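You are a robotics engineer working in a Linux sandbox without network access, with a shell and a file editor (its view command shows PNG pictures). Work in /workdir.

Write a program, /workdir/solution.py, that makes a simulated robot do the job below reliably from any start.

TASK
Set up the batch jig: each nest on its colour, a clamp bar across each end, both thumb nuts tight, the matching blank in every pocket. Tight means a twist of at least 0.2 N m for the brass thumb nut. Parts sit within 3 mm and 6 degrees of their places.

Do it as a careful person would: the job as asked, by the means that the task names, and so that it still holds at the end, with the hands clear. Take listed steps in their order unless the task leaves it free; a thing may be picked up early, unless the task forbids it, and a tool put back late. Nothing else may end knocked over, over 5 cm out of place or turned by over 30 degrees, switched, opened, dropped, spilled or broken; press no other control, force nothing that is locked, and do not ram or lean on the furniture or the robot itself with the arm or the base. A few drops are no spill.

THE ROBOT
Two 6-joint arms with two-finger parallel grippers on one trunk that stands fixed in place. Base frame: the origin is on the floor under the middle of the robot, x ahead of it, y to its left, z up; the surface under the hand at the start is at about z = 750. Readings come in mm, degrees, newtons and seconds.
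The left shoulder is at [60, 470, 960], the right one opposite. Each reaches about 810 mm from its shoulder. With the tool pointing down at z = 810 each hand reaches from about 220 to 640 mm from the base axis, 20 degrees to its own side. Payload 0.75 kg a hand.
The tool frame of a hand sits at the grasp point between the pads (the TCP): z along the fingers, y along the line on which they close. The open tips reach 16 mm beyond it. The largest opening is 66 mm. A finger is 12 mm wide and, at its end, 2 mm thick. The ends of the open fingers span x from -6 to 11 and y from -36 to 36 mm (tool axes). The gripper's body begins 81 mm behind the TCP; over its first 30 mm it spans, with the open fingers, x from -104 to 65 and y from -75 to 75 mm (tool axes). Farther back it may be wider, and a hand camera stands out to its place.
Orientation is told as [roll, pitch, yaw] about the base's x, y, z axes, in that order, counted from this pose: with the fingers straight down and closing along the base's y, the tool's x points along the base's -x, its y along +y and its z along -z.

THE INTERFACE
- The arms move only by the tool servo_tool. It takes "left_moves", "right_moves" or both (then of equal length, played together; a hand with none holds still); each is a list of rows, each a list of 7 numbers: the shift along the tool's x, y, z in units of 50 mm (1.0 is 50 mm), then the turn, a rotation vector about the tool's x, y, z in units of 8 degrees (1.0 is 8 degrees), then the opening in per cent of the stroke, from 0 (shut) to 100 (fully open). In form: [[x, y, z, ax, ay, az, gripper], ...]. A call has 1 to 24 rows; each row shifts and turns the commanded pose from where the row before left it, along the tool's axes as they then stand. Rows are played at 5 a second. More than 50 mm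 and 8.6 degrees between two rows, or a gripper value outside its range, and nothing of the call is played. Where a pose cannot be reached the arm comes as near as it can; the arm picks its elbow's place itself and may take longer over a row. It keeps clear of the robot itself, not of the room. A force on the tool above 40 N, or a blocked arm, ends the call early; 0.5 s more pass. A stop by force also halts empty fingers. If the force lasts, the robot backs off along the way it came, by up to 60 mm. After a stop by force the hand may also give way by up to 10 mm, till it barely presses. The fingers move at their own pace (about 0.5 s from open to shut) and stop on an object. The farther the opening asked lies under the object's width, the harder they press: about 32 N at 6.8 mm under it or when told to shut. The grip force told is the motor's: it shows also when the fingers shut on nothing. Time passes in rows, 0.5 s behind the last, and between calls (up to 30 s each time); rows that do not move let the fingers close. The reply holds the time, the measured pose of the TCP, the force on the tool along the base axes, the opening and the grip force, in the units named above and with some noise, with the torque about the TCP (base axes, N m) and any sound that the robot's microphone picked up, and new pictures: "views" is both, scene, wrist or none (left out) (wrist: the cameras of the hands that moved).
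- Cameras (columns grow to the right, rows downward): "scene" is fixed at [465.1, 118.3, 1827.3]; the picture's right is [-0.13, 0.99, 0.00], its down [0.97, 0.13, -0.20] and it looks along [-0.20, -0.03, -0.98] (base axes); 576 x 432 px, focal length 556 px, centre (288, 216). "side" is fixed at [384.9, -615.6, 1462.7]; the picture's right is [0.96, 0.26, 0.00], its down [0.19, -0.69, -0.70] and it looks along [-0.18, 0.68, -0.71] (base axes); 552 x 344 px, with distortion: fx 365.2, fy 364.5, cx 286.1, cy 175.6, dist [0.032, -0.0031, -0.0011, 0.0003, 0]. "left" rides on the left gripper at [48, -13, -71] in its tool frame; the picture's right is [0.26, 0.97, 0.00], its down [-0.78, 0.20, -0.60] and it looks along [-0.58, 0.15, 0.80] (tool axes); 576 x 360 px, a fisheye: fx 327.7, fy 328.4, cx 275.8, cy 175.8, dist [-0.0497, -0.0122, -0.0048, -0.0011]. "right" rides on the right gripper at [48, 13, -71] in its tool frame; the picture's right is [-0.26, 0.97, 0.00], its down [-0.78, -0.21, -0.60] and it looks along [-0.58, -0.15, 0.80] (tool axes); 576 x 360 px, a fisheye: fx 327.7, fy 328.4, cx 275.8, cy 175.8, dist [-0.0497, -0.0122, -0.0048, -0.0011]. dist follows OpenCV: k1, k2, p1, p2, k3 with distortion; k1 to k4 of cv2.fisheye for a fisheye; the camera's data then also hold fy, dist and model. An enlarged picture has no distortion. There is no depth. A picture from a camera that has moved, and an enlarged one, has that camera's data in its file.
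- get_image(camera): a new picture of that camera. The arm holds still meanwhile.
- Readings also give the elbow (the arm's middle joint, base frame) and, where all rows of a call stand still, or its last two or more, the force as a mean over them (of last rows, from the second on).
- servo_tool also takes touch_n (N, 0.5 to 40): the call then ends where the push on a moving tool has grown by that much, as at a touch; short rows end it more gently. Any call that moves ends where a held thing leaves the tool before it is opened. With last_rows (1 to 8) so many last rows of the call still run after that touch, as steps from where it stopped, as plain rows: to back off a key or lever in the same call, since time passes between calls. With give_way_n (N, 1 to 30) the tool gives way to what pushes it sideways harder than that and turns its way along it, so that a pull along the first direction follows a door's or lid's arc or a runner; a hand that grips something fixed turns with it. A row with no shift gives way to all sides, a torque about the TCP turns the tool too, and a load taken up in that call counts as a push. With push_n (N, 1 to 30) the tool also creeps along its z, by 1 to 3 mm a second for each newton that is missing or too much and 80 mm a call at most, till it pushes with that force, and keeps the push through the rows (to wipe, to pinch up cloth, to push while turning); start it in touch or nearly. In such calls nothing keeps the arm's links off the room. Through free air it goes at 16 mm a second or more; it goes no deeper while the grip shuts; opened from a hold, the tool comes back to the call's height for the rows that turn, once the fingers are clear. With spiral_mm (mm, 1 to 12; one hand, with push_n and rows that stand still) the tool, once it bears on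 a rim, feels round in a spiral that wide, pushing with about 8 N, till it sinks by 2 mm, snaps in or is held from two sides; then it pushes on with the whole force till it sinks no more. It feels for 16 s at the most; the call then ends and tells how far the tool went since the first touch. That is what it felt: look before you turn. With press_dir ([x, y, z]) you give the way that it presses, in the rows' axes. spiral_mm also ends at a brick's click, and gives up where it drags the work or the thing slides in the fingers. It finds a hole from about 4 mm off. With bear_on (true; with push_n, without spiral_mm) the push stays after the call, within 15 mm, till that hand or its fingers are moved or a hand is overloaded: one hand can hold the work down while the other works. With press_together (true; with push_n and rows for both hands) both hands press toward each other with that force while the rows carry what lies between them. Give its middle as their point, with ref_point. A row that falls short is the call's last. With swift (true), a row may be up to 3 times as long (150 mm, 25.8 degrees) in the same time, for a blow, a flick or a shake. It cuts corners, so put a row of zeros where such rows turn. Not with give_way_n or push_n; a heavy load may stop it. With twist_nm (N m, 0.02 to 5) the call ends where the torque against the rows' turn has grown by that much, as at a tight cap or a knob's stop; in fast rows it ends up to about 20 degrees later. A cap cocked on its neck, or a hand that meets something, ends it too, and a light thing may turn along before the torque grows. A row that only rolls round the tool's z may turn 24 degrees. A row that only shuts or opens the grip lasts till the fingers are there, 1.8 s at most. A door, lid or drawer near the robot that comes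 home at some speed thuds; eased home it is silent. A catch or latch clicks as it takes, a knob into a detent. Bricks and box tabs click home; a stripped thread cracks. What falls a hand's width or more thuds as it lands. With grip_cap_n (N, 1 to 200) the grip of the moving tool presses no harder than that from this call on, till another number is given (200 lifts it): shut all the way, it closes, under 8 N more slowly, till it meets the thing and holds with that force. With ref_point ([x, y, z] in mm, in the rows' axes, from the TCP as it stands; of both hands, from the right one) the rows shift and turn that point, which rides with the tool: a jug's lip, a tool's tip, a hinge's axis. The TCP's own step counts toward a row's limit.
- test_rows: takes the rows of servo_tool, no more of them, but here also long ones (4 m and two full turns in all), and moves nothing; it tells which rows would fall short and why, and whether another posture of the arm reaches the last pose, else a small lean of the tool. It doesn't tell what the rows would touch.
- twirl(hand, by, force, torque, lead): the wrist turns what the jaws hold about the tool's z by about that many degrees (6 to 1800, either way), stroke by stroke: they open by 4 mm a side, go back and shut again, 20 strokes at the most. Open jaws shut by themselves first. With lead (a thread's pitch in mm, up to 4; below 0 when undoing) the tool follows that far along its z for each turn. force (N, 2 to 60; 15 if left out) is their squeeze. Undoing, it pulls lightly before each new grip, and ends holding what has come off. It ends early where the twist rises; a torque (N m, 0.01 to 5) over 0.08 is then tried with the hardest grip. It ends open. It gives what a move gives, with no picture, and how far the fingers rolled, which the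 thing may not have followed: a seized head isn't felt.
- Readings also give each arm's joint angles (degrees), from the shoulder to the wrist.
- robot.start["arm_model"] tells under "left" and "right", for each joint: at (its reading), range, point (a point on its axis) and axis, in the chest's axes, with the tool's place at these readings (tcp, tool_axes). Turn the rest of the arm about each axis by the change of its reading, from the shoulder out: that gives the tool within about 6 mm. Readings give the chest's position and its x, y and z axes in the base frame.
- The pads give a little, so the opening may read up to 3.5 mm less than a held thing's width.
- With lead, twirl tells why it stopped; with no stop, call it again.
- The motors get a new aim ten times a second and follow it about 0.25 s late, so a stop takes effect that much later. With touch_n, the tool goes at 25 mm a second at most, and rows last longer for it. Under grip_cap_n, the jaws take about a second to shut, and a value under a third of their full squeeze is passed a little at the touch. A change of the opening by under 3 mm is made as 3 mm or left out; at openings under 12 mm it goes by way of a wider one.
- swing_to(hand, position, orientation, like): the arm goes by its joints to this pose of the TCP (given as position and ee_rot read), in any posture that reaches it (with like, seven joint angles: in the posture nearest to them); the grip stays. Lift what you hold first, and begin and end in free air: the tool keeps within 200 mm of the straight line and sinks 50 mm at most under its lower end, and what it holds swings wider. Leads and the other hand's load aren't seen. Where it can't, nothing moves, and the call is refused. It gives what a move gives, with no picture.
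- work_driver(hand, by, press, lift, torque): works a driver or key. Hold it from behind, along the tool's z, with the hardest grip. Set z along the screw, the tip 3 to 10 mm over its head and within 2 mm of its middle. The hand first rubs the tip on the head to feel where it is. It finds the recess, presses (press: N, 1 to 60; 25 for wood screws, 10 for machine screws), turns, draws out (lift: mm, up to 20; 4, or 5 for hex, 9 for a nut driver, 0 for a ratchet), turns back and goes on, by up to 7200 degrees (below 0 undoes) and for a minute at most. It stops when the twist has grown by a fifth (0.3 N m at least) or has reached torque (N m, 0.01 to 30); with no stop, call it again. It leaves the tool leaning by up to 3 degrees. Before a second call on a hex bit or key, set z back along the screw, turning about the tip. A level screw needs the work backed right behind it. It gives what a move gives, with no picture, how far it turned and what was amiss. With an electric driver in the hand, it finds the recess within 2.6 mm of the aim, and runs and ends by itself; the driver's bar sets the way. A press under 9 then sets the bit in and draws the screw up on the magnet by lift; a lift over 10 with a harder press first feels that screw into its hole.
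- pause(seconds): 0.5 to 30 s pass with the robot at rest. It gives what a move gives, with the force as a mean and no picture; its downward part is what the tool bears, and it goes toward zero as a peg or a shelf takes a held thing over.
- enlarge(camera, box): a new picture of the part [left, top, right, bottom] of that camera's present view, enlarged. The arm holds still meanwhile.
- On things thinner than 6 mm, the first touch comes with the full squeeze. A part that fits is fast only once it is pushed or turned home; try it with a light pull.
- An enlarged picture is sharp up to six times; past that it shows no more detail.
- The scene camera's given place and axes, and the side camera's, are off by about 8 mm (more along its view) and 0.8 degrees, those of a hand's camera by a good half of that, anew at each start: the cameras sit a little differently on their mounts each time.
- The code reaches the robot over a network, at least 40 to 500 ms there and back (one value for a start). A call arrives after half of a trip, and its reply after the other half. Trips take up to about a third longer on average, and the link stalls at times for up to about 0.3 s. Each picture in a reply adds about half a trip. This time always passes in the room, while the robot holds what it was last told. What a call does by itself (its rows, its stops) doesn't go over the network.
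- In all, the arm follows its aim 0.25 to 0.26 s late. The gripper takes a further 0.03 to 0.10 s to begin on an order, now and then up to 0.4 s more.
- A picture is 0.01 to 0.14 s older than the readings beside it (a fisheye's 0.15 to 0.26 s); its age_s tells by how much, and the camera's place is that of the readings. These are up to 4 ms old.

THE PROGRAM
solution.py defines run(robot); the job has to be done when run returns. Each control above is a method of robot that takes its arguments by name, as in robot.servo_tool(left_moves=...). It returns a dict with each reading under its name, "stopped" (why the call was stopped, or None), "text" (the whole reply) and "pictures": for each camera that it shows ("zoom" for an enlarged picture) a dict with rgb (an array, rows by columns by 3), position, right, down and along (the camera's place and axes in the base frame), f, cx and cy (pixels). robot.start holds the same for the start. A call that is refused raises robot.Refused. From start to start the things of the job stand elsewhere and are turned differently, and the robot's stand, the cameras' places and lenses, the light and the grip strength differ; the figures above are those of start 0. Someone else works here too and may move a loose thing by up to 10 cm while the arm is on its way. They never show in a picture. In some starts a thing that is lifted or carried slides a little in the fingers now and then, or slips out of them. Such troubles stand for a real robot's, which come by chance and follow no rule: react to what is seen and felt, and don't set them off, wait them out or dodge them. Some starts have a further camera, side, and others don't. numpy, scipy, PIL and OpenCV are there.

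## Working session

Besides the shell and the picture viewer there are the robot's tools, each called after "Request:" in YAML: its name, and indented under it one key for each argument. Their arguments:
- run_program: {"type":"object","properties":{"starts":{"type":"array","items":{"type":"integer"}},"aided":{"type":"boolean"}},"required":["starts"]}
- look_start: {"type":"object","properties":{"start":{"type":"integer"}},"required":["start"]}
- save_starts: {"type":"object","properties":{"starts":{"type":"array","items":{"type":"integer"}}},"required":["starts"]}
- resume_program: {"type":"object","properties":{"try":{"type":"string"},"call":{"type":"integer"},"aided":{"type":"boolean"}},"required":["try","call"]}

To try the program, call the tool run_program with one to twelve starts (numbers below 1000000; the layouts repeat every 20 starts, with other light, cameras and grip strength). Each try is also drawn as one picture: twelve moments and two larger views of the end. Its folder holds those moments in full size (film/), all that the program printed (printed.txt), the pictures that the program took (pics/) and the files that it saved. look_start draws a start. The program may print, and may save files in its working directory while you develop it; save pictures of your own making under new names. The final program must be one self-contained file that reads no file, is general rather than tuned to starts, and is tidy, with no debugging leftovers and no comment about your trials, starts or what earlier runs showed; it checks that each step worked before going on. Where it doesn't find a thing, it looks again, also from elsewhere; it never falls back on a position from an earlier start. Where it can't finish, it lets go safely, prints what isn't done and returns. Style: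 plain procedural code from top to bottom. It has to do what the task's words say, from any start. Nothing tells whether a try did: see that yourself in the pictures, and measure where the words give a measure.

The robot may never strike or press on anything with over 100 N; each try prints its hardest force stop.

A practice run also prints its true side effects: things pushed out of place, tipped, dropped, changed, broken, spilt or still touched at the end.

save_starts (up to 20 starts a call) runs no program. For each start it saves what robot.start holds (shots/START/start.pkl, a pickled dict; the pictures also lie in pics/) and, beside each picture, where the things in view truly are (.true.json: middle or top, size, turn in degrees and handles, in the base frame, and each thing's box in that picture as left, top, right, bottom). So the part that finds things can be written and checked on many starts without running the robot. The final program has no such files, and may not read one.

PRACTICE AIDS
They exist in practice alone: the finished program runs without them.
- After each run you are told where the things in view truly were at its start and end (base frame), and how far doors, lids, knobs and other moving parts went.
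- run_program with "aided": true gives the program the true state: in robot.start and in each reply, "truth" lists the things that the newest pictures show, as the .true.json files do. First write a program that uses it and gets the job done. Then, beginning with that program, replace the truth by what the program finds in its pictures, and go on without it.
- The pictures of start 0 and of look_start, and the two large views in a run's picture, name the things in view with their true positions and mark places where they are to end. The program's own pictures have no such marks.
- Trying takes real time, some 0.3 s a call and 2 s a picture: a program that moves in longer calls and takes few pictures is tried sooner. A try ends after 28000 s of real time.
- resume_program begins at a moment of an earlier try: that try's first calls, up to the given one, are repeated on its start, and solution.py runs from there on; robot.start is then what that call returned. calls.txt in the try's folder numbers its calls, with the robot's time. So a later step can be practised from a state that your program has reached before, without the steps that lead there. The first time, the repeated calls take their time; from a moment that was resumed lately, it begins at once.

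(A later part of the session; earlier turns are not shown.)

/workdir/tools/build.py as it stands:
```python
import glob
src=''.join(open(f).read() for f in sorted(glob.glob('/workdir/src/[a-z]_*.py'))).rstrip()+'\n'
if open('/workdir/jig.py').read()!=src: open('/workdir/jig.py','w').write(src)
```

```bash
cd /workdir; cat tools/wrap.py; cat dev_solution.py; cat tools/dv.py; cat resume.txt; ls runs | tail -20; ls runs/037*
```

```text
"""Development wrapper: runs jig.py with logging."""
import sys, os, pickle, time, traceback, types, copy, json
import numpy as np, cv2
np.set_printoptions(precision=2, suppress=True, linewidth=200)
SRC = open('/workdir/jig.py').read()
J = types.ModuleType('jig'); sys.modules['jig'] = J
exec(compile(SRC, 'jig.py', 'exec'), J.__dict__)
NAMES={'jig plate':'jig','red nest':'red nest','green nest':'green nest','blue nest':'blue nest','clamp bar':'bar','brass thumb nut':'nut','brass seal':'seal','copper hexagon':'hexagon','aluminium cube':'cube'}
S = types.SimpleNamespace(n=0, last=None, world=None, truth=[], depth=0, calls=[], quiet=0, fits=[], all_fits=[])
OUT = open('log.txt', 'w')
def log(*a, show=False):
    t = '%4d %6.1f %s%s' % (S.n, S.last.get('clock', 0), '  ' * S.depth, ' '.join(str(x) for x in a))
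    OUT.write(t + '\n'); OUT.flush()
    if show: print(t)
class Proxy:
    def __init__(s, robot): s._r = robot; s.start = robot.start; s.Refused = robot.Refused
    def __getattr__(s, name):
        f = getattr(s._r, name)
        def call(**k):
            t0 = time.time()
            try: r = f(**k)
            except s.Refused as e:
                log('REFUSED', name, {a: np.round(b, 1).tolist() if isinstance(b, list) else b for a, b in k.items()}, str(e)[:200]); raise
            S.n += 1; S.last = dict(S.last, **r); r['real'] = time.time() - t0
            if r.get('pictures') and 'truth' in r: S.truth = r['truth']
            S.calls.append((S.n, name, k, {a: b for a, b in r.items() if a != 'pictures'}))
            if r.get('stopped'): log('STOPPED', name, r['stopped'][:160])
            for line in r.get('text', '').split('\n'):
                if 'sound' in line.lower() or 'heard' in line.lower(): log('SOUND', line[:200])
            return r
        return call
def snapshot(world):
    robots = world.robot; world.robot = None
    for a in world.arms: a.robot = None
    data = pickle.dumps(world)
    world.robot = robots
    for a in world.arms: a.robot = robots
    return data
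def true_near(name, pose):
    c = [t for t in S.truth if NAMES.get(t['name']) == name]
    if not c: return ''
    t = min(c, key=lambda t: np.hypot(*(np.array(t['centre'][:2]) - pose[:2, 3])))
    return 'true %s z%s yaw %s tilt %s' % (t['centre'][:2], t['foot_top_z'][0], t['yaw'], t['tilt'])
def P(pose): return '%s h%.1f t%.1f' % (pose[:3, 3].round(1), J.heading(pose), J.tilt(pose))
def hook(name, before=None, after=None):
    if not hasattr(J, name): return
    f = getattr(J, name)
    def g(*a, **k):
        n0, t0 = S.n, time.process_time()
        if before:
            m = before(*a, **k)
            if m: log(name, m)
        S.depth += 1
        try: r = f(*a, **k)
        except J.Trouble as e:
            if not getattr(e, 'told', 0): e.told = 1; log('TROUBLE in', name, ':', e)
            raise
        finally: S.depth -= 1
        if after:
            m = after(r, *a, **k)
            if m: log(name, '->', m, '(%d calls %.1fs)' % (S.n - n0, time.process_time() - t0) if S.n - n0 > 8 or time.process_time() - t0 > 1.5 else '')
        return r
    setattr(J, name, g)
os.makedirs('views', exist_ok=True); os.makedirs('ck', exist_ok=True)
def save_view(r, arm=None, *a, **k):
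    if S.world is None: return
    if isinstance(arm, Proxy): arm = None
    pic = S.last['pictures']; pic = dict(pic[list(pic)[0]] if len(pic) == 1 or not hasattr(arm, 'name') else pic[arm.name])
    if not hasattr(arm, 'name'): pic = dict(rgb=np.clip(r.rgb, 0, 255).astype(np.uint8), scene=dict(vars(r), rgb=None, clear=None))
    pic['rgb'] = cv2.imencode('.png', pic['rgb'])[1]
    pickle.dump(dict(pic=pic, arm=getattr(arm, 'name', None), world=snapshot(S.world), truth=S.truth, pose=r.pose), open('views/%04d.pkl' % S.n, 'wb'))
def checkpoint(world, *a, **k):
    S.world = world
    open('ck/%04d.pkl' % S.n, 'wb').write(snapshot(world))
    return ' '
def lean_of(st): return '%s%s q %s' % (st.key, ' cant' if abs(st.take - st.grip).max() > .01 else '', st.joints.round())
def install():
    hook('hand_view', after=save_view); hook('scene_view', after=save_view)
    hook('survey', checkpoint, lambda r, w: 'jig %s %s\n' % (P(w.jig.pose), true_near('jig', w.jig.pose)) + '\n'.join('      %s %s' % (p.name, P(p.pose)) for p in w.parts if not p.seat))
    hook('calibrate', after=lambda r, w, a: '%s off %s base %s mount %s' % (a.name, a.offsets, a.base, J.to_six(np.linalg.inv(a.drawn_mount) @ a.mount)))
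    hook('adjust_arm', after=lambda r, *a: str(r))
    hook('look_closer', after=lambda r, w, s, *a: '%s %s' % (s, ['%s %.2f %s' % (f.name, f.score, f.pose[:2, 3].round()) for f in r if f.score > .5]))
    hook('plan', checkpoint, lambda r, *a: '%s %s cost %.2f | %s' % (r.part.name, 'SEAT %s' % r.seat.pose[:2, 3] if r.seat else 'STAGE %s' % P(r.move.end.pose), r.cost, lean_of(r.move.end)))
    hook('pick', lambda w, p, st: '%s %s %s' % (p.name, P(st.pose), lean_of(st)), lambda r, w, p, st: '%s gap %.1f' % (r, st.arm.gap))
    hook('locate', after=lambda r, w, a, p, *x: '%s %s %s' % (r, P(p.pose), true_near(p.name, p.pose)))
    hook('approach', after=lambda r, a, pose, *x, **k: 'miss %s' % J.to_six(np.linalg.inv(pose) @ J.tool_pose(a)))
    def lo(a, pose): S.xy = J.tool_pose(a)[:2, 3]
    hook('lower', lo, lambda r, a, pose: 'short %.2f drift %s F %s' % (r, J.tool_pose(a)[:2, 3] - S.xy, S.last[a.name + '_wrist_force']))
    def mh(w, a, v, *x): S.hold = a.hold; S.taken = a.taken; S.fits = []
    hook('measure_hold', mh, lambda r, w, a, v, *x: 'change %s share %s gap %.1f %s' % (J.to_six(np.linalg.inv(S.hold) @ a.hold), ('%.2f' % S.fits[0] if S.fits else 'HIDDEN') + (' SLID %.2f' % max(S.fits) if S.taken is not a.taken else ''), a.gap, true_near(a.held.name, J.tool_pose(a) @ a.hold)))
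    J.print = lambda *a: log('PRINT', *a)
    f0 = J.fit
    def fit(*a, **k):
        S.fit = f0(*a, **k); S.fits.append(S.fit.share); S.all_fits = S.all_fits[-3:] + [S.fit]; return S.fit
    J.fit = fit
    hook('find_jig', after=lambda r, w, v, reach, *x: 'reach %s share %.2f n %d moved %s' % (reach, r.share, r.count, J.to_six(np.linalg.inv(w.jig.pose) @ r.pose)) if all(a.calibrated for a in w.arms) else '')
    hook('sideways', after=lambda r, a, tool: '%.2f %s' % (r, J.to_six(np.linalg.inv(tool @ a.hold) @ J.tool_pose(a) @ a.hold)))
    hook('seat_sighting', after=lambda r, v, seat, pose, *x: '%s score %.2f share %.2f lie %s %s %s' % (seat.name, r.score, r.share, J.to_six(r.lie), 'IN' if r.seat else 'OUT', true_near(seat.name, pose)))
    hook('insert', lambda *a: ' ', lambda r, *a: 'done'); hook('put_down', lambda *a: ' ', lambda r, *a: 'done')
    hook('tighten', checkpoint, lambda r, *a: 'done'); hook('inspect', checkpoint); hook('set_aside', lambda *a: ' ')
    hook('free_rolls', after=lambda r, w, st, n: '%s %s' % (r, lean_of(st)))
    def st(a): return 'q5 %.0f M %.2f at %s gap %.1f F %s' % (a.joints[5], -a.moment @ J.tool_pose(a)[:3, 2], J.tool_pose(a)[:3, 3].round(1), a.gap, S.last[a.name + '_wrist_force'])
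    hook('take_nut', after=lambda r, a, goal, roll: st(a) + ' off %s' % (J.tool_pose(a) - J.tool_pose(a, goal))[:3, 3])
    hook('play_rows', after=lambda r, a, rows, **k: st(a) + ' ' + str(k) + ' ' + S.last['text'][:0] if k else '')
    hook('feel_for_pocket', after=lambda r, a, tool: 'moved %s' % (r - tool)[:3, 3])
    hook('twist_home', after=lambda r, a: S.last['text'][:160].replace('\n', ' '))
    hook('push_in', after=lambda r, a, seat, tool: '%s z %.1f' % (r < 5, J.tool_pose(a)[2, 3] - tool[2, 3]))
    def sn(r, w, a, seat, tool):
        pl = np.linalg.inv(w.jig.pose @ seat.pose)
        return '%s %s %s' % (r, ' | '.join('%.2f %s t%.1f' % (f.share, (pl @ f.pose)[:3, 3], J.tilt(pl @ f.pose)) for f in S.all_fits[-2:]), true_near('nut', w.jig.pose @ seat.pose))
    hook('start_nut', after=sn); hook('press_seal', checkpoint, lambda r, *a: 'done')
    hook('hover_over', after=lambda r, *a: lean_of(r))
    hook('glide', after=lambda r, a, way: '%d rows, off %s gap %.1f' % (len(way), (a.joints - way[-1]).round(1), a.gap))
    def tv(w, a, q, *x): S.glided = S.n; S.q0 = a.joints; S.ng = sum(c[1] == 'servo_tool' for c in S.calls)
    hook('travel', tv, lambda r, w, a, q, *x: 'NO GLIDE %s %s -> %s' % (a.held.name, S.q0.round(), q.round()) if a.held and S.ng == sum(c[1] == 'servo_tool' for c in S.calls) else '')
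    hook('wrench', after=lambda r, a: '%.2f' % r)
    hook('swing', after=lambda r, a, q: st(a) if sys._getframe(2).f_code.co_name in ('wrench', 'start_nut') else '')
def run(robot):
    open('jig_copy.txt', 'w').write(SRC)
    S.last = robot.start; S.truth = robot.start.get('truth', []); install(); t0 = time.time(); p = Proxy(robot)
    try:
        if robot.start['clock'] > 1:
            path = open('/workdir/resume.txt').read().strip(); S.n = int(os.path.basename(path)[:4])
            w = pickle.load(open(path, 'rb')); w.robot = p; S.world = w
            for a in w.arms: a.robot = p
            keep = J.tidy_up, J.survey
            def once(world): J.tidy_up, J.survey = keep
            if w.jig: J.tidy_up, J.survey = (lambda *a: None), once
            J.finish(w)
        else: J.run(p)
    except Exception:
        log(traceback.format_exc()[-1500:]); print('CRASH', traceback.format_exc()[-150:])
    finally:
        w = S.world
        log('END done %s/16 real %.0fs cpu %.0fs' % (sum(s.done for s in w.seats) if w else 0, time.time() - t0, time.process_time()), show=True)
        pickle.dump(S.calls, open('calls.pkl', 'wb'))
import sys
sys.path.insert(0, '/workdir/tools')
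from wrap import run
import sys,glob,pickle,json,time; sys.path.insert(0,'/workdir'); sys.path.insert(0,'/workdir/tools')
exec(open('/workdir/tools/build.py').read())
import jig as J
from jig import *
from PIL import Image
np.set_printoptions(precision=2,suppress=True,linewidth=200)
NAMES={'jig plate':'jig','red nest':'red nest','green nest':'green nest','blue nest':'blue nest','clamp bar':'bar','brass thumb nut':'nut','brass seal':'seal','copper hexagon':'hexagon','aluminium cube':'cube'}
def true_things(L):
    return [(NAMES[t['name']],shift(*t['centre'][:2],t['foot_top_z'][0])@turn('z',t['yaw'])) for t in L if t['name'] in NAMES]
def stitched(o):
    d=o['scene']['pictures']['scene']; big=dict(d); H,W=d['rgb'].shape[:2]
    rgb=cv2.resize(d['rgb'],None,fx=3,fy=3,interpolation=cv2.INTER_CUBIC)
    for t in o['tiles']:
        k=3*d['f']/t['f']
        A=np.array([[k,0,3*d['cx']-.5-k*(t['cx']-.5)],[0,k,3*d['cy']-.5-k*(t['cy']-.5)]])
        cv2.warpAffine(t['rgb'],A,(3*W,3*H),rgb,borderMode=cv2.BORDER_TRANSPARENT)
    big.update(rgb=rgb,f=3*d['f'],cx=3*d['cx'],cy=3*d['cy']); big.pop('fy',None)
    return make_view(big)
def load_survey(s):
    o=pickle.load(open(glob.glob(f'/workdir/runs/02[01]_start{s}/survey.pkl')[0],'rb'))
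    return o,stitched(o),true_things(o['scene']['truth'])
def draw(view,items,scale=2,screens=(),box=None):
    im=cv2.resize(np.clip(view.rgb,0,255).astype(np.uint8),None,fx=scale,fy=scale,interpolation=cv2.INTER_CUBIC)
    for model,col in items:
        P,*_=visible_edges(view,model,list(screens))
        for u in (project(view,P)+.5)*scale-.5: cv2.circle(im,(int(u[0]*16),int(u[1]*16)),12,col,-1,cv2.LINE_AA,4)
    if box is not None: im=im[int(box[1]*scale):int(box[3]*scale),int(box[0]*scale):int(box[2]*scale)]
    return im
def sheet(ims,cols,out='/workdir/view/a.png'):
    h=max(i.shape[0] for i in ims); w=max(i.shape[1] for i in ims); M=np.zeros((h*((len(ims)+cols-1)//cols),w*cols,3),np.uint8)
    for k,i in enumerate(ims): M[h*(k//cols):h*(k//cols)+i.shape[0],w*(k%cols):w*(k%cols)+i.shape[1]]=i
    Image.fromarray(M).save(out)
def label(im,t):
    im=np.ascontiguousarray(im); cv2.putText(im,t,(3,12),0,.42,(0,0,0),3); cv2.putText(im,t,(3,12),0,.42,(255,255,0),1); return im
def rundir(run):
    import os
    return f'/workdir/runs/{run}' if os.path.isdir(f'/workdir/runs/{run}') else glob.glob(f'/workdir/runs/{run}*')[0]
def load_view(run,n):
    d=pickle.load(open(rundir(run)+'/views/%04d.pkl'%n,'rb'))
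    pic=dict(d['pic']); pic['rgb']=cv2.imdecode(pic['rgb'],1); w=pickle.loads(d['world'])
    if 'scene' in pic: v=Record(**dict(pic['scene'],rgb=pic['rgb'].astype(np.float32),clear=np.pad(np.ones(np.array(pic['rgb'].shape[:2])-6,np.uint8),3)))
    else: v=make_view(pic,d['pose'])
    arm=next((a for a in w.arms if a.name==d['arm']),None)
    return v,w,arm,d['truth']
def views_of(run): return sorted(int(f[-8:-4]) for f in glob.glob(rundir(run)+'/views/*.pkl'))
def boxof(v,model,m=25):
    u=project(v,outline_points(model)); lo=np.maximum(u.min(0)-m,0); hi=np.minimum(u.max(0)+m,v.rgb.shape[1::-1]); return [*lo,*hi]
/workdir/runs/023_start7/ck/0163.pkl
035_start6
035_start9
036_start1
036_start10
036_start13
036_start18
036_start4
036_start7
037_start400
037_start401
037_start402
037_start403
037_start405
037_start406
037_start409
037_start411
037_start412
037_start414
037_start417
037_start419
runs/037_start400:
calls.txt
film
film.png
pics
printed.txt
solution.py

runs/037_start401:
calls.txt
film
film.png
pics
printed.txt
solution.py

runs/037_start402:
calls.txt
film
film.png
pics
printed.txt
solution.py

runs/037_start403:
calls.txt
film
film.png
pics
printed.txt
solution.py

runs/037_start405:
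calls.txt
film
film.png
pics
printed.txt
solution.py

runs/037_start406:
calls.txt
film
film.png
pics
printed.txt
solution.py

runs/037_start409:
calls.txt
film
film.png
pics
printed.txt
solution.py

runs/037_start411:
calls.txt
film
film.png
pics
printed.txt
solution.py

runs/037_start412:
calls.txt
film
film.png
pics
printed.txt
solution.py

runs/037_start414:
calls.txt
film
film.png
pics
printed.txt
solution.py

runs/037_start417:
calls.txt
film
film.png
pics
printed.txt
solution.py

runs/037_start419:
calls.txt
film
film.png
pics
printed.txt
solution.py
```

```bash
cd /workdir; cat runs/037_start419/printed.txt; echo; cat runs/037_start412/printed.txt; echo; cat runs/037_start400/printed.txt; cp dev_solution.py solution.py
```

```text
Looking again: the left arm was stopped (left hand): the held thing left the tool; the commanded pose is now the measured one
Looking again: no green nest can be found and brought to its place
Looking again: no green nest can be found and brought to its place
Looking again: no green nest can be found and brought to its place
Looking again: no green nest can be found and brought to its place
Looking again: no green nest can be found and brought to its place
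Looking again: no green nest can be found and brought to its place
Looking again: no green nest can be found and brought to its place
Looking again: no green nest can be found and brought to its place
Looking again: no green nest can be found and brought to its place
Looking again: no green nest can be found and brought to its place
Not done: green nest, blue nest, bar, bar, nut, nut, seal, seal, seal, hexagon, hexagon, hexagon, cube, cube, cube

Looking again: the left arm was stopped (left hand): the held thing left the tool; the commanded pose is now the measured one
Looking again: the right arm was stopped (right hand): the held thing left the tool; the commanded pose is now the measured one
Looking again: the hexagon is not where it was
Looking again: the hexagon is not where it was
Looking again: the hexagon is not where it was
Looking again: the hexagon is not where it was
Looking again: the hexagon is not where it was
Looking again: the hexagon is not where it was
The jig is set up.

Looking again: no red nest can be found and brought to its place
The jig is set up.
```

Request:
run_program:
  starts: [419,412,400]
  aided: true

```text
start 419: the program ran to its end; ended at 1059 s after 943 calls; force stops 0; side effects: none; picture: runs/038_start419/film.png
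truly, at the start (base frame, mm): jig plate middle [490.0, -10.0, 771.0], turned -90.0 degrees; red nest middle [442.0, 235.0, 755.0], turned 4.0 degrees; brass seal middle [362.0, -44.0, 762.0], turned -93.0 degrees; brass seal middle [403.0, -365.0, 762.0], turned -108.0 degrees; brass seal middle [499.0, -528.0, 762.0], turned 42.0 degrees; blue nest middle [458.0, 321.0, 755.0], turned 6.0 degrees; aluminium cube middle [347.0, 72.0, 762.0], turned 130.0 degrees; aluminium cube middle [427.0, -199.0, 762.0], turned -32.0 degrees; aluminium cube middle [364.0, -218.0, 762.0], turned 3.0 degrees; green nest middle [462.0, 163.0, 755.0], turned -1.0 degrees; copper hexagon middle [367.0, -438.0, 762.0], turned 172.0 degrees; copper hexagon middle [449.0, -272.0, 762.0], turned -14.0 degrees; copper hexagon middle [541.0, -196.0, 762.0], turned 100.0 degrees; clamp bar middle [510.0, -347.0, 755.0], turned -5.0 degrees; clamp bar middle [512.0, -390.0, 755.0], turned -4.0 degrees; brass thumb nut middle [375.0, -148.0, 760.0], turned -62.0 degrees
truly, at the end (base frame, mm): jig plate middle [490.0, -10.0, 771.0], turned -90.0 degrees; red nest middle [445.0, -10.0, 769.0], turned 90.0 degrees; brass seal middle [445.0, 37.0, 776.0], turned -73.0 degrees; brass seal middle [446.0, -57.0, 776.0], turned -63.0 degrees; brass seal middle [445.0, -10.0, 776.0], turned 35.0 degrees; blue nest middle [490.0, -9.0, 769.0], turned 90.0 degrees; aluminium cube middle [490.0, 37.0, 776.0], turned -1.0 degrees; aluminium cube middle [490.0, -57.0, 776.0], turned 0.0 degrees; aluminium cube middle [490.0, -9.0, 776.0], turned 90.0 degrees; green nest middle [535.0, -10.0, 769.0], turned -90.0 degrees; copper hexagon middle [535.0, -57.0, 776.0], turned 150.0 degrees; copper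 hexagon middle [534.0, 37.0, 776.0], turned -150.0 degrees; copper hexagon middle [534.0, -10.0, 776.0], turned 149.0 degrees; clamp bar middle [490.0, 74.0, 779.0], turned 180.0 degrees; clamp bar middle [491.0, -94.0, 779.0], turned 180.0 degrees; brass thumb nut middle [490.0, 74.0, 794.0], turned 57.0 degrees
 943 1058.9 END done 16/16 real 1884s cpu 63s

start 412: the program ran to its end; ended at 1912 s after 1348 calls; force stops 0; side effects: none; picture: runs/038_start412/film.png
truly, at the start (base frame, mm): jig plate middle [313.0, 148.0, 771.0], turned -88.0 degrees; red nest middle [320.0, 375.0, 755.0], turned -2.0 degrees; brass seal middle [206.0, -155.0, 762.0], turned -154.0 degrees; brass seal middle [392.0, -138.0, 762.0], turned -176.0 degrees; brass seal middle [227.0, -257.0, 762.0], turned 129.0 degrees; blue nest middle [320.0, 447.0, 755.0], turned 4.0 degrees; aluminium cube middle [391.0, -22.0, 762.0], turned -9.0 degrees; aluminium cube middle [344.0, -36.0, 762.0], turned 109.0 degrees; aluminium cube middle [224.0, -50.0, 762.0], turned -29.0 degrees; green nest middle [320.0, 312.0, 755.0], turned 0.0 degrees; copper hexagon middle [299.0, -76.0, 762.0], turned -84.0 degrees; copper hexagon middle [292.0, -7.0, 762.0], turned -66.0 degrees; copper hexagon middle [378.0, -87.0, 762.0], turned 149.0 degrees; clamp bar middle [358.0, -184.0, 755.0], turned 3.0 degrees; clamp bar middle [355.0, -249.0, 755.0], turned 150.0 degrees; brass thumb nut middle [293.0, -127.0, 760.0], turned 175.0 degrees
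truly, at the end (base frame, mm): jig plate middle [313.0, 148.0, 771.0], turned -88.0 degrees; red nest middle [268.0, 146.0, 769.0], turned -88.0 degrees; brass seal middle [268.0, 146.0, 776.0], turned 35.0 degrees; brass seal middle [269.0, 99.0, 776.0], turned 84.0 degrees; brass seal middle [267.0, 193.0, 776.0], turned -125.0 degrees; blue nest middle [313.0, 148.0, 769.0], turned -88.0 degrees; aluminium cube middle [311.0, 195.0, 776.0], turned 2.0 degrees; aluminium cube middle [313.0, 147.0, 776.0], turned -88.0 degrees; aluminium cube middle [315.0, 101.0, 776.0], turned 92.0 degrees; green nest middle [358.0, 149.0, 769.0], turned -88.0 degrees; copper hexagon middle [358.0, 149.0, 776.0], turned -148.0 degrees; copper hexagon middle [356.0, 196.0, 776.0], turned 92.0 degrees; copper hexagon middle [359.0, 102.0, 776.0], turned 32.0 degrees; clamp bar middle [316.0, 64.0, 779.0], turned 2.0 degrees; clamp bar middle [310.0, 232.0, 779.0], turned 1.0 degrees; brass thumb nut middle [316.0, 64.0, 794.0], turned 102.0 degrees
1348 1911.5 END done 16/16 real 2786s cpu 146s

start 400: the program ran to its end; ended at 1124 s after 1002 calls; force stops 0; side effects: none; picture: runs/038_start400/film.png
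truly, at the start (base frame, mm): jig plate middle [440.0, 190.0, 771.0], turned -90.0 degrees; red nest middle [387.0, 433.0, 755.0], turned 2.0 degrees; brass seal middle [340.0, 32.0, 762.0], turned 48.0 degrees; brass seal middle [305.0, -242.0, 762.0], turned -84.0 degrees; brass seal middle [451.0, -235.0, 762.0], turned 89.0 degrees; blue nest middle [427.0, 521.0, 755.0], turned -4.0 degrees; aluminium cube middle [340.0, -122.0, 762.0], turned -159.0 degrees; aluminium cube middle [355.0, -295.0, 762.0], turned -92.0 degrees; aluminium cube middle [315.0, -173.0, 762.0], turned 86.0 degrees; green nest middle [404.0, 363.0, 755.0], turned -3.0 degrees; copper hexagon middle [394.0, 3.0, 762.0], turned -178.0 degrees; copper hexagon middle [343.0, -38.0, 762.0], turned -83.0 degrees; copper hexagon middle [444.0, 14.0, 762.0], turned 176.0 degrees; clamp bar middle [467.0, -120.0, 755.0], turned 15.0 degrees; clamp bar middle [453.0, -179.0, 755.0], turned 6.0 degrees; brass thumb nut middle [325.0, 114.0, 760.0], turned -112.0 degrees
truly, at the end (base frame, mm): jig plate middle [440.0, 190.0, 771.0], turned -90.0 degrees; red nest middle [395.0, 190.0, 769.0], turned -90.0 degrees; brass seal middle [395.0, 236.0, 776.0], turned 89.0 degrees; brass seal middle [395.0, 189.0, 776.0], turned -144.0 degrees; brass seal middle [395.0, 142.0, 776.0], turned -114.0 degrees; blue nest middle [440.0, 190.0, 769.0], turned -90.0 degrees; aluminium cube middle [440.0, 237.0, 776.0], turned 180.0 degrees; aluminium cube middle [440.0, 190.0, 776.0], turned 0.0 degrees; aluminium cube middle [440.0, 142.0, 776.0], turned 180.0 degrees; green nest middle [485.0, 190.0, 769.0], turned -90.0 degrees; copper hexagon middle [486.0, 237.0, 776.0], turned 90.0 degrees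; copper hexagon middle [486.0, 190.0, 776.0], turned 30.0 degrees; copper hexagon middle [486.0, 144.0, 776.0], turned -89.0 degrees; clamp bar middle [440.0, 106.0, 779.0], turned 0.0 degrees; clamp bar middle [440.0, 274.0, 779.0], turned -180.0 degrees; brass thumb nut middle [440.0, 106.0, 794.0], turned -129.0 degrees
1002 1123.6 END done 16/16 real 1868s cpu 77s
```

```bash
cd /workdir; cp dev/jig_037.py solution.py; for s in 419 412 400; do echo == $s; grep -n "PRINT\|TROUBLE\|STOPPED" runs/038_start$s/log.txt | cut -c1-220; done
```

```text
== 419
129: 235  249.2         STOPPED servo_tool stopped in row 6 (left hand): the held thing left the tool; the commanded pose is now the measured one
130: 235  249.2       TROUBLE in glide : the left arm was stopped in row 6 (left hand): the held thing left the tool; the commanded pose is now the measured one
131: 235  249.2 PRINT Looking again: the left arm was stopped in row 6 (left hand): the held thing left the tool; the commanded pose is now the measured one
239: 399  464.3     STOPPED servo_tool stopped in row 18 (right hand): the torque grew by the amount asked; the commanded pose is now the measured one
300: 508  623.6     STOPPED servo_tool stopped in row 18 (left hand): the torque grew by the amount asked; the commanded pose is now the measured one
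486: 784  889.6         STOPPED servo_tool stopped in row 3 (left hand): it sank and bears again, or is held from two sides; the commanded pose is now the measured one
550: 873  979.1         STOPPED servo_tool stopped in row 3 (right hand): it sank and bears again, or is held from two sides; the commanded pose is now the measured one
586: 923 1033.4         STOPPED servo_tool stopped in row 3 (right hand): it sank and bears again, or is held from two sides; the commanded pose is now the measured one
611: 943 1058.9 PRINT The jig is set up.
== 412
226: 373  543.1     STOPPED servo_tool stopped in row 17 (left hand): the torque grew by the amount asked; the commanded pose is now the measured one
337: 536  759.5   TROUBLE in plan : no nut can be found and brought to its place
338: 536  759.5 PRINT Looking again: no nut can be found and brought to its place
407: 647  956.3     STOPPED servo_tool stopped in row 17 (left hand): the torque grew by the amount asked; the commanded pose is now the measured one
425: 670  982.2   TROUBLE in tighten : the nut binds before it is down on the bar
426: 670  982.2 PRINT Looking again: the nut binds before it is down on the bar
445: 697 1016.9     STOPPED servo_tool stopped in row 3 (left hand): the torque grew by the amount asked; the commanded pose is now the measured one
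530: 833 1198.1     TROUBLE in locate : the hexagon is not where it was
531: 833 1198.1 PRINT Looking again: the hexagon is not where it was
546: 859 1235.6     TROUBLE in locate : the hexagon is not where it was
547: 859 1235.6 PRINT Looking again: the hexagon is not where it was
562: 885 1273.0     TROUBLE in locate : the hexagon is not where it was
563: 885 1273.0 PRINT Looking again: the hexagon is not where it was
601: 944 1353.9     TROUBLE in locate : the hexagon is not where it was
602: 944 1353.9 PRINT Looking again: the hexagon is not where it was
652:1029 1473.3     TROUBLE in locate : the hexagon is not where it was
653:1029 1473.3 PRINT Looking again: the hexagon is not where it was
757:1179 1688.8     STOPPED swing_to stopped (right hand): the held thing left the tool; the commanded pose is now the measured one
758:1179 1688.8     TROUBLE in swing : the right arm was stopped (right hand): the held thing left the tool; the commanded pose is now the measured one
759:1179 1688.8 PRINT Looking again: the right arm was stopped (right hand): the held thing left the tool; the commanded pose is now the measured one
874:1348 1911.5 PRINT The jig is set up.
== 400
221: 352  413.8     STOPPED servo_tool stopped in row 17 (left hand): the torque grew by the amount asked; the commanded pose is now the measured one
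293: 467  589.3     STOPPED servo_tool stopped in row 17 (left hand): the torque grew by the amount asked; the commanded pose is now the measured one
353: 551  676.5         STOPPED servo_tool stopped in row 3 (left hand): it sank and bears again, or is held from two sides; the commanded pose is now the measured one
370: 573  696.9         STOPPED servo_tool stopped in row 6 (left hand): the held thing left the tool; the commanded pose is now the measured one
371: 573  696.9       TROUBLE in glide : the left arm was stopped in row 6 (left hand): the held thing left the tool; the commanded pose is now the measured one
372: 573  696.9 PRINT Looking again: the left arm was stopped in row 6 (left hand): the held thing left the tool; the commanded pose is now the measured one
426: 657  780.1     STOPPED swing_to stopped (left hand): the held thing left the tool; the commanded pose is now the measured one
427: 657  780.1     TROUBLE in swing : the left arm was stopped (left hand): the held thing left the tool; the commanded pose is now the measured one
428: 657  780.1 PRINT Looking again: the left arm was stopped (left hand): the held thing left the tool; the commanded pose is now the measured one
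445: 686  805.7         STOPPED servo_tool stopped in row 1 (left hand): the held thing left the tool; the commanded pose is now the measured one
446: 686  805.7       TROUBLE in glide : the left arm was stopped in row 1 (left hand): the held thing left the tool; the commanded pose is now the measured one
447: 686  805.7 PRINT Looking again: the left arm was stopped in row 1 (left hand): the held thing left the tool; the commanded pose is now the measured one
544: 824  941.1         STOPPED servo_tool stopped in row 3 (left hand): it sank and bears again, or is held from two sides; the commanded pose is now the measured one
677:1002 1123.6 PRINT The jig is set up.
```

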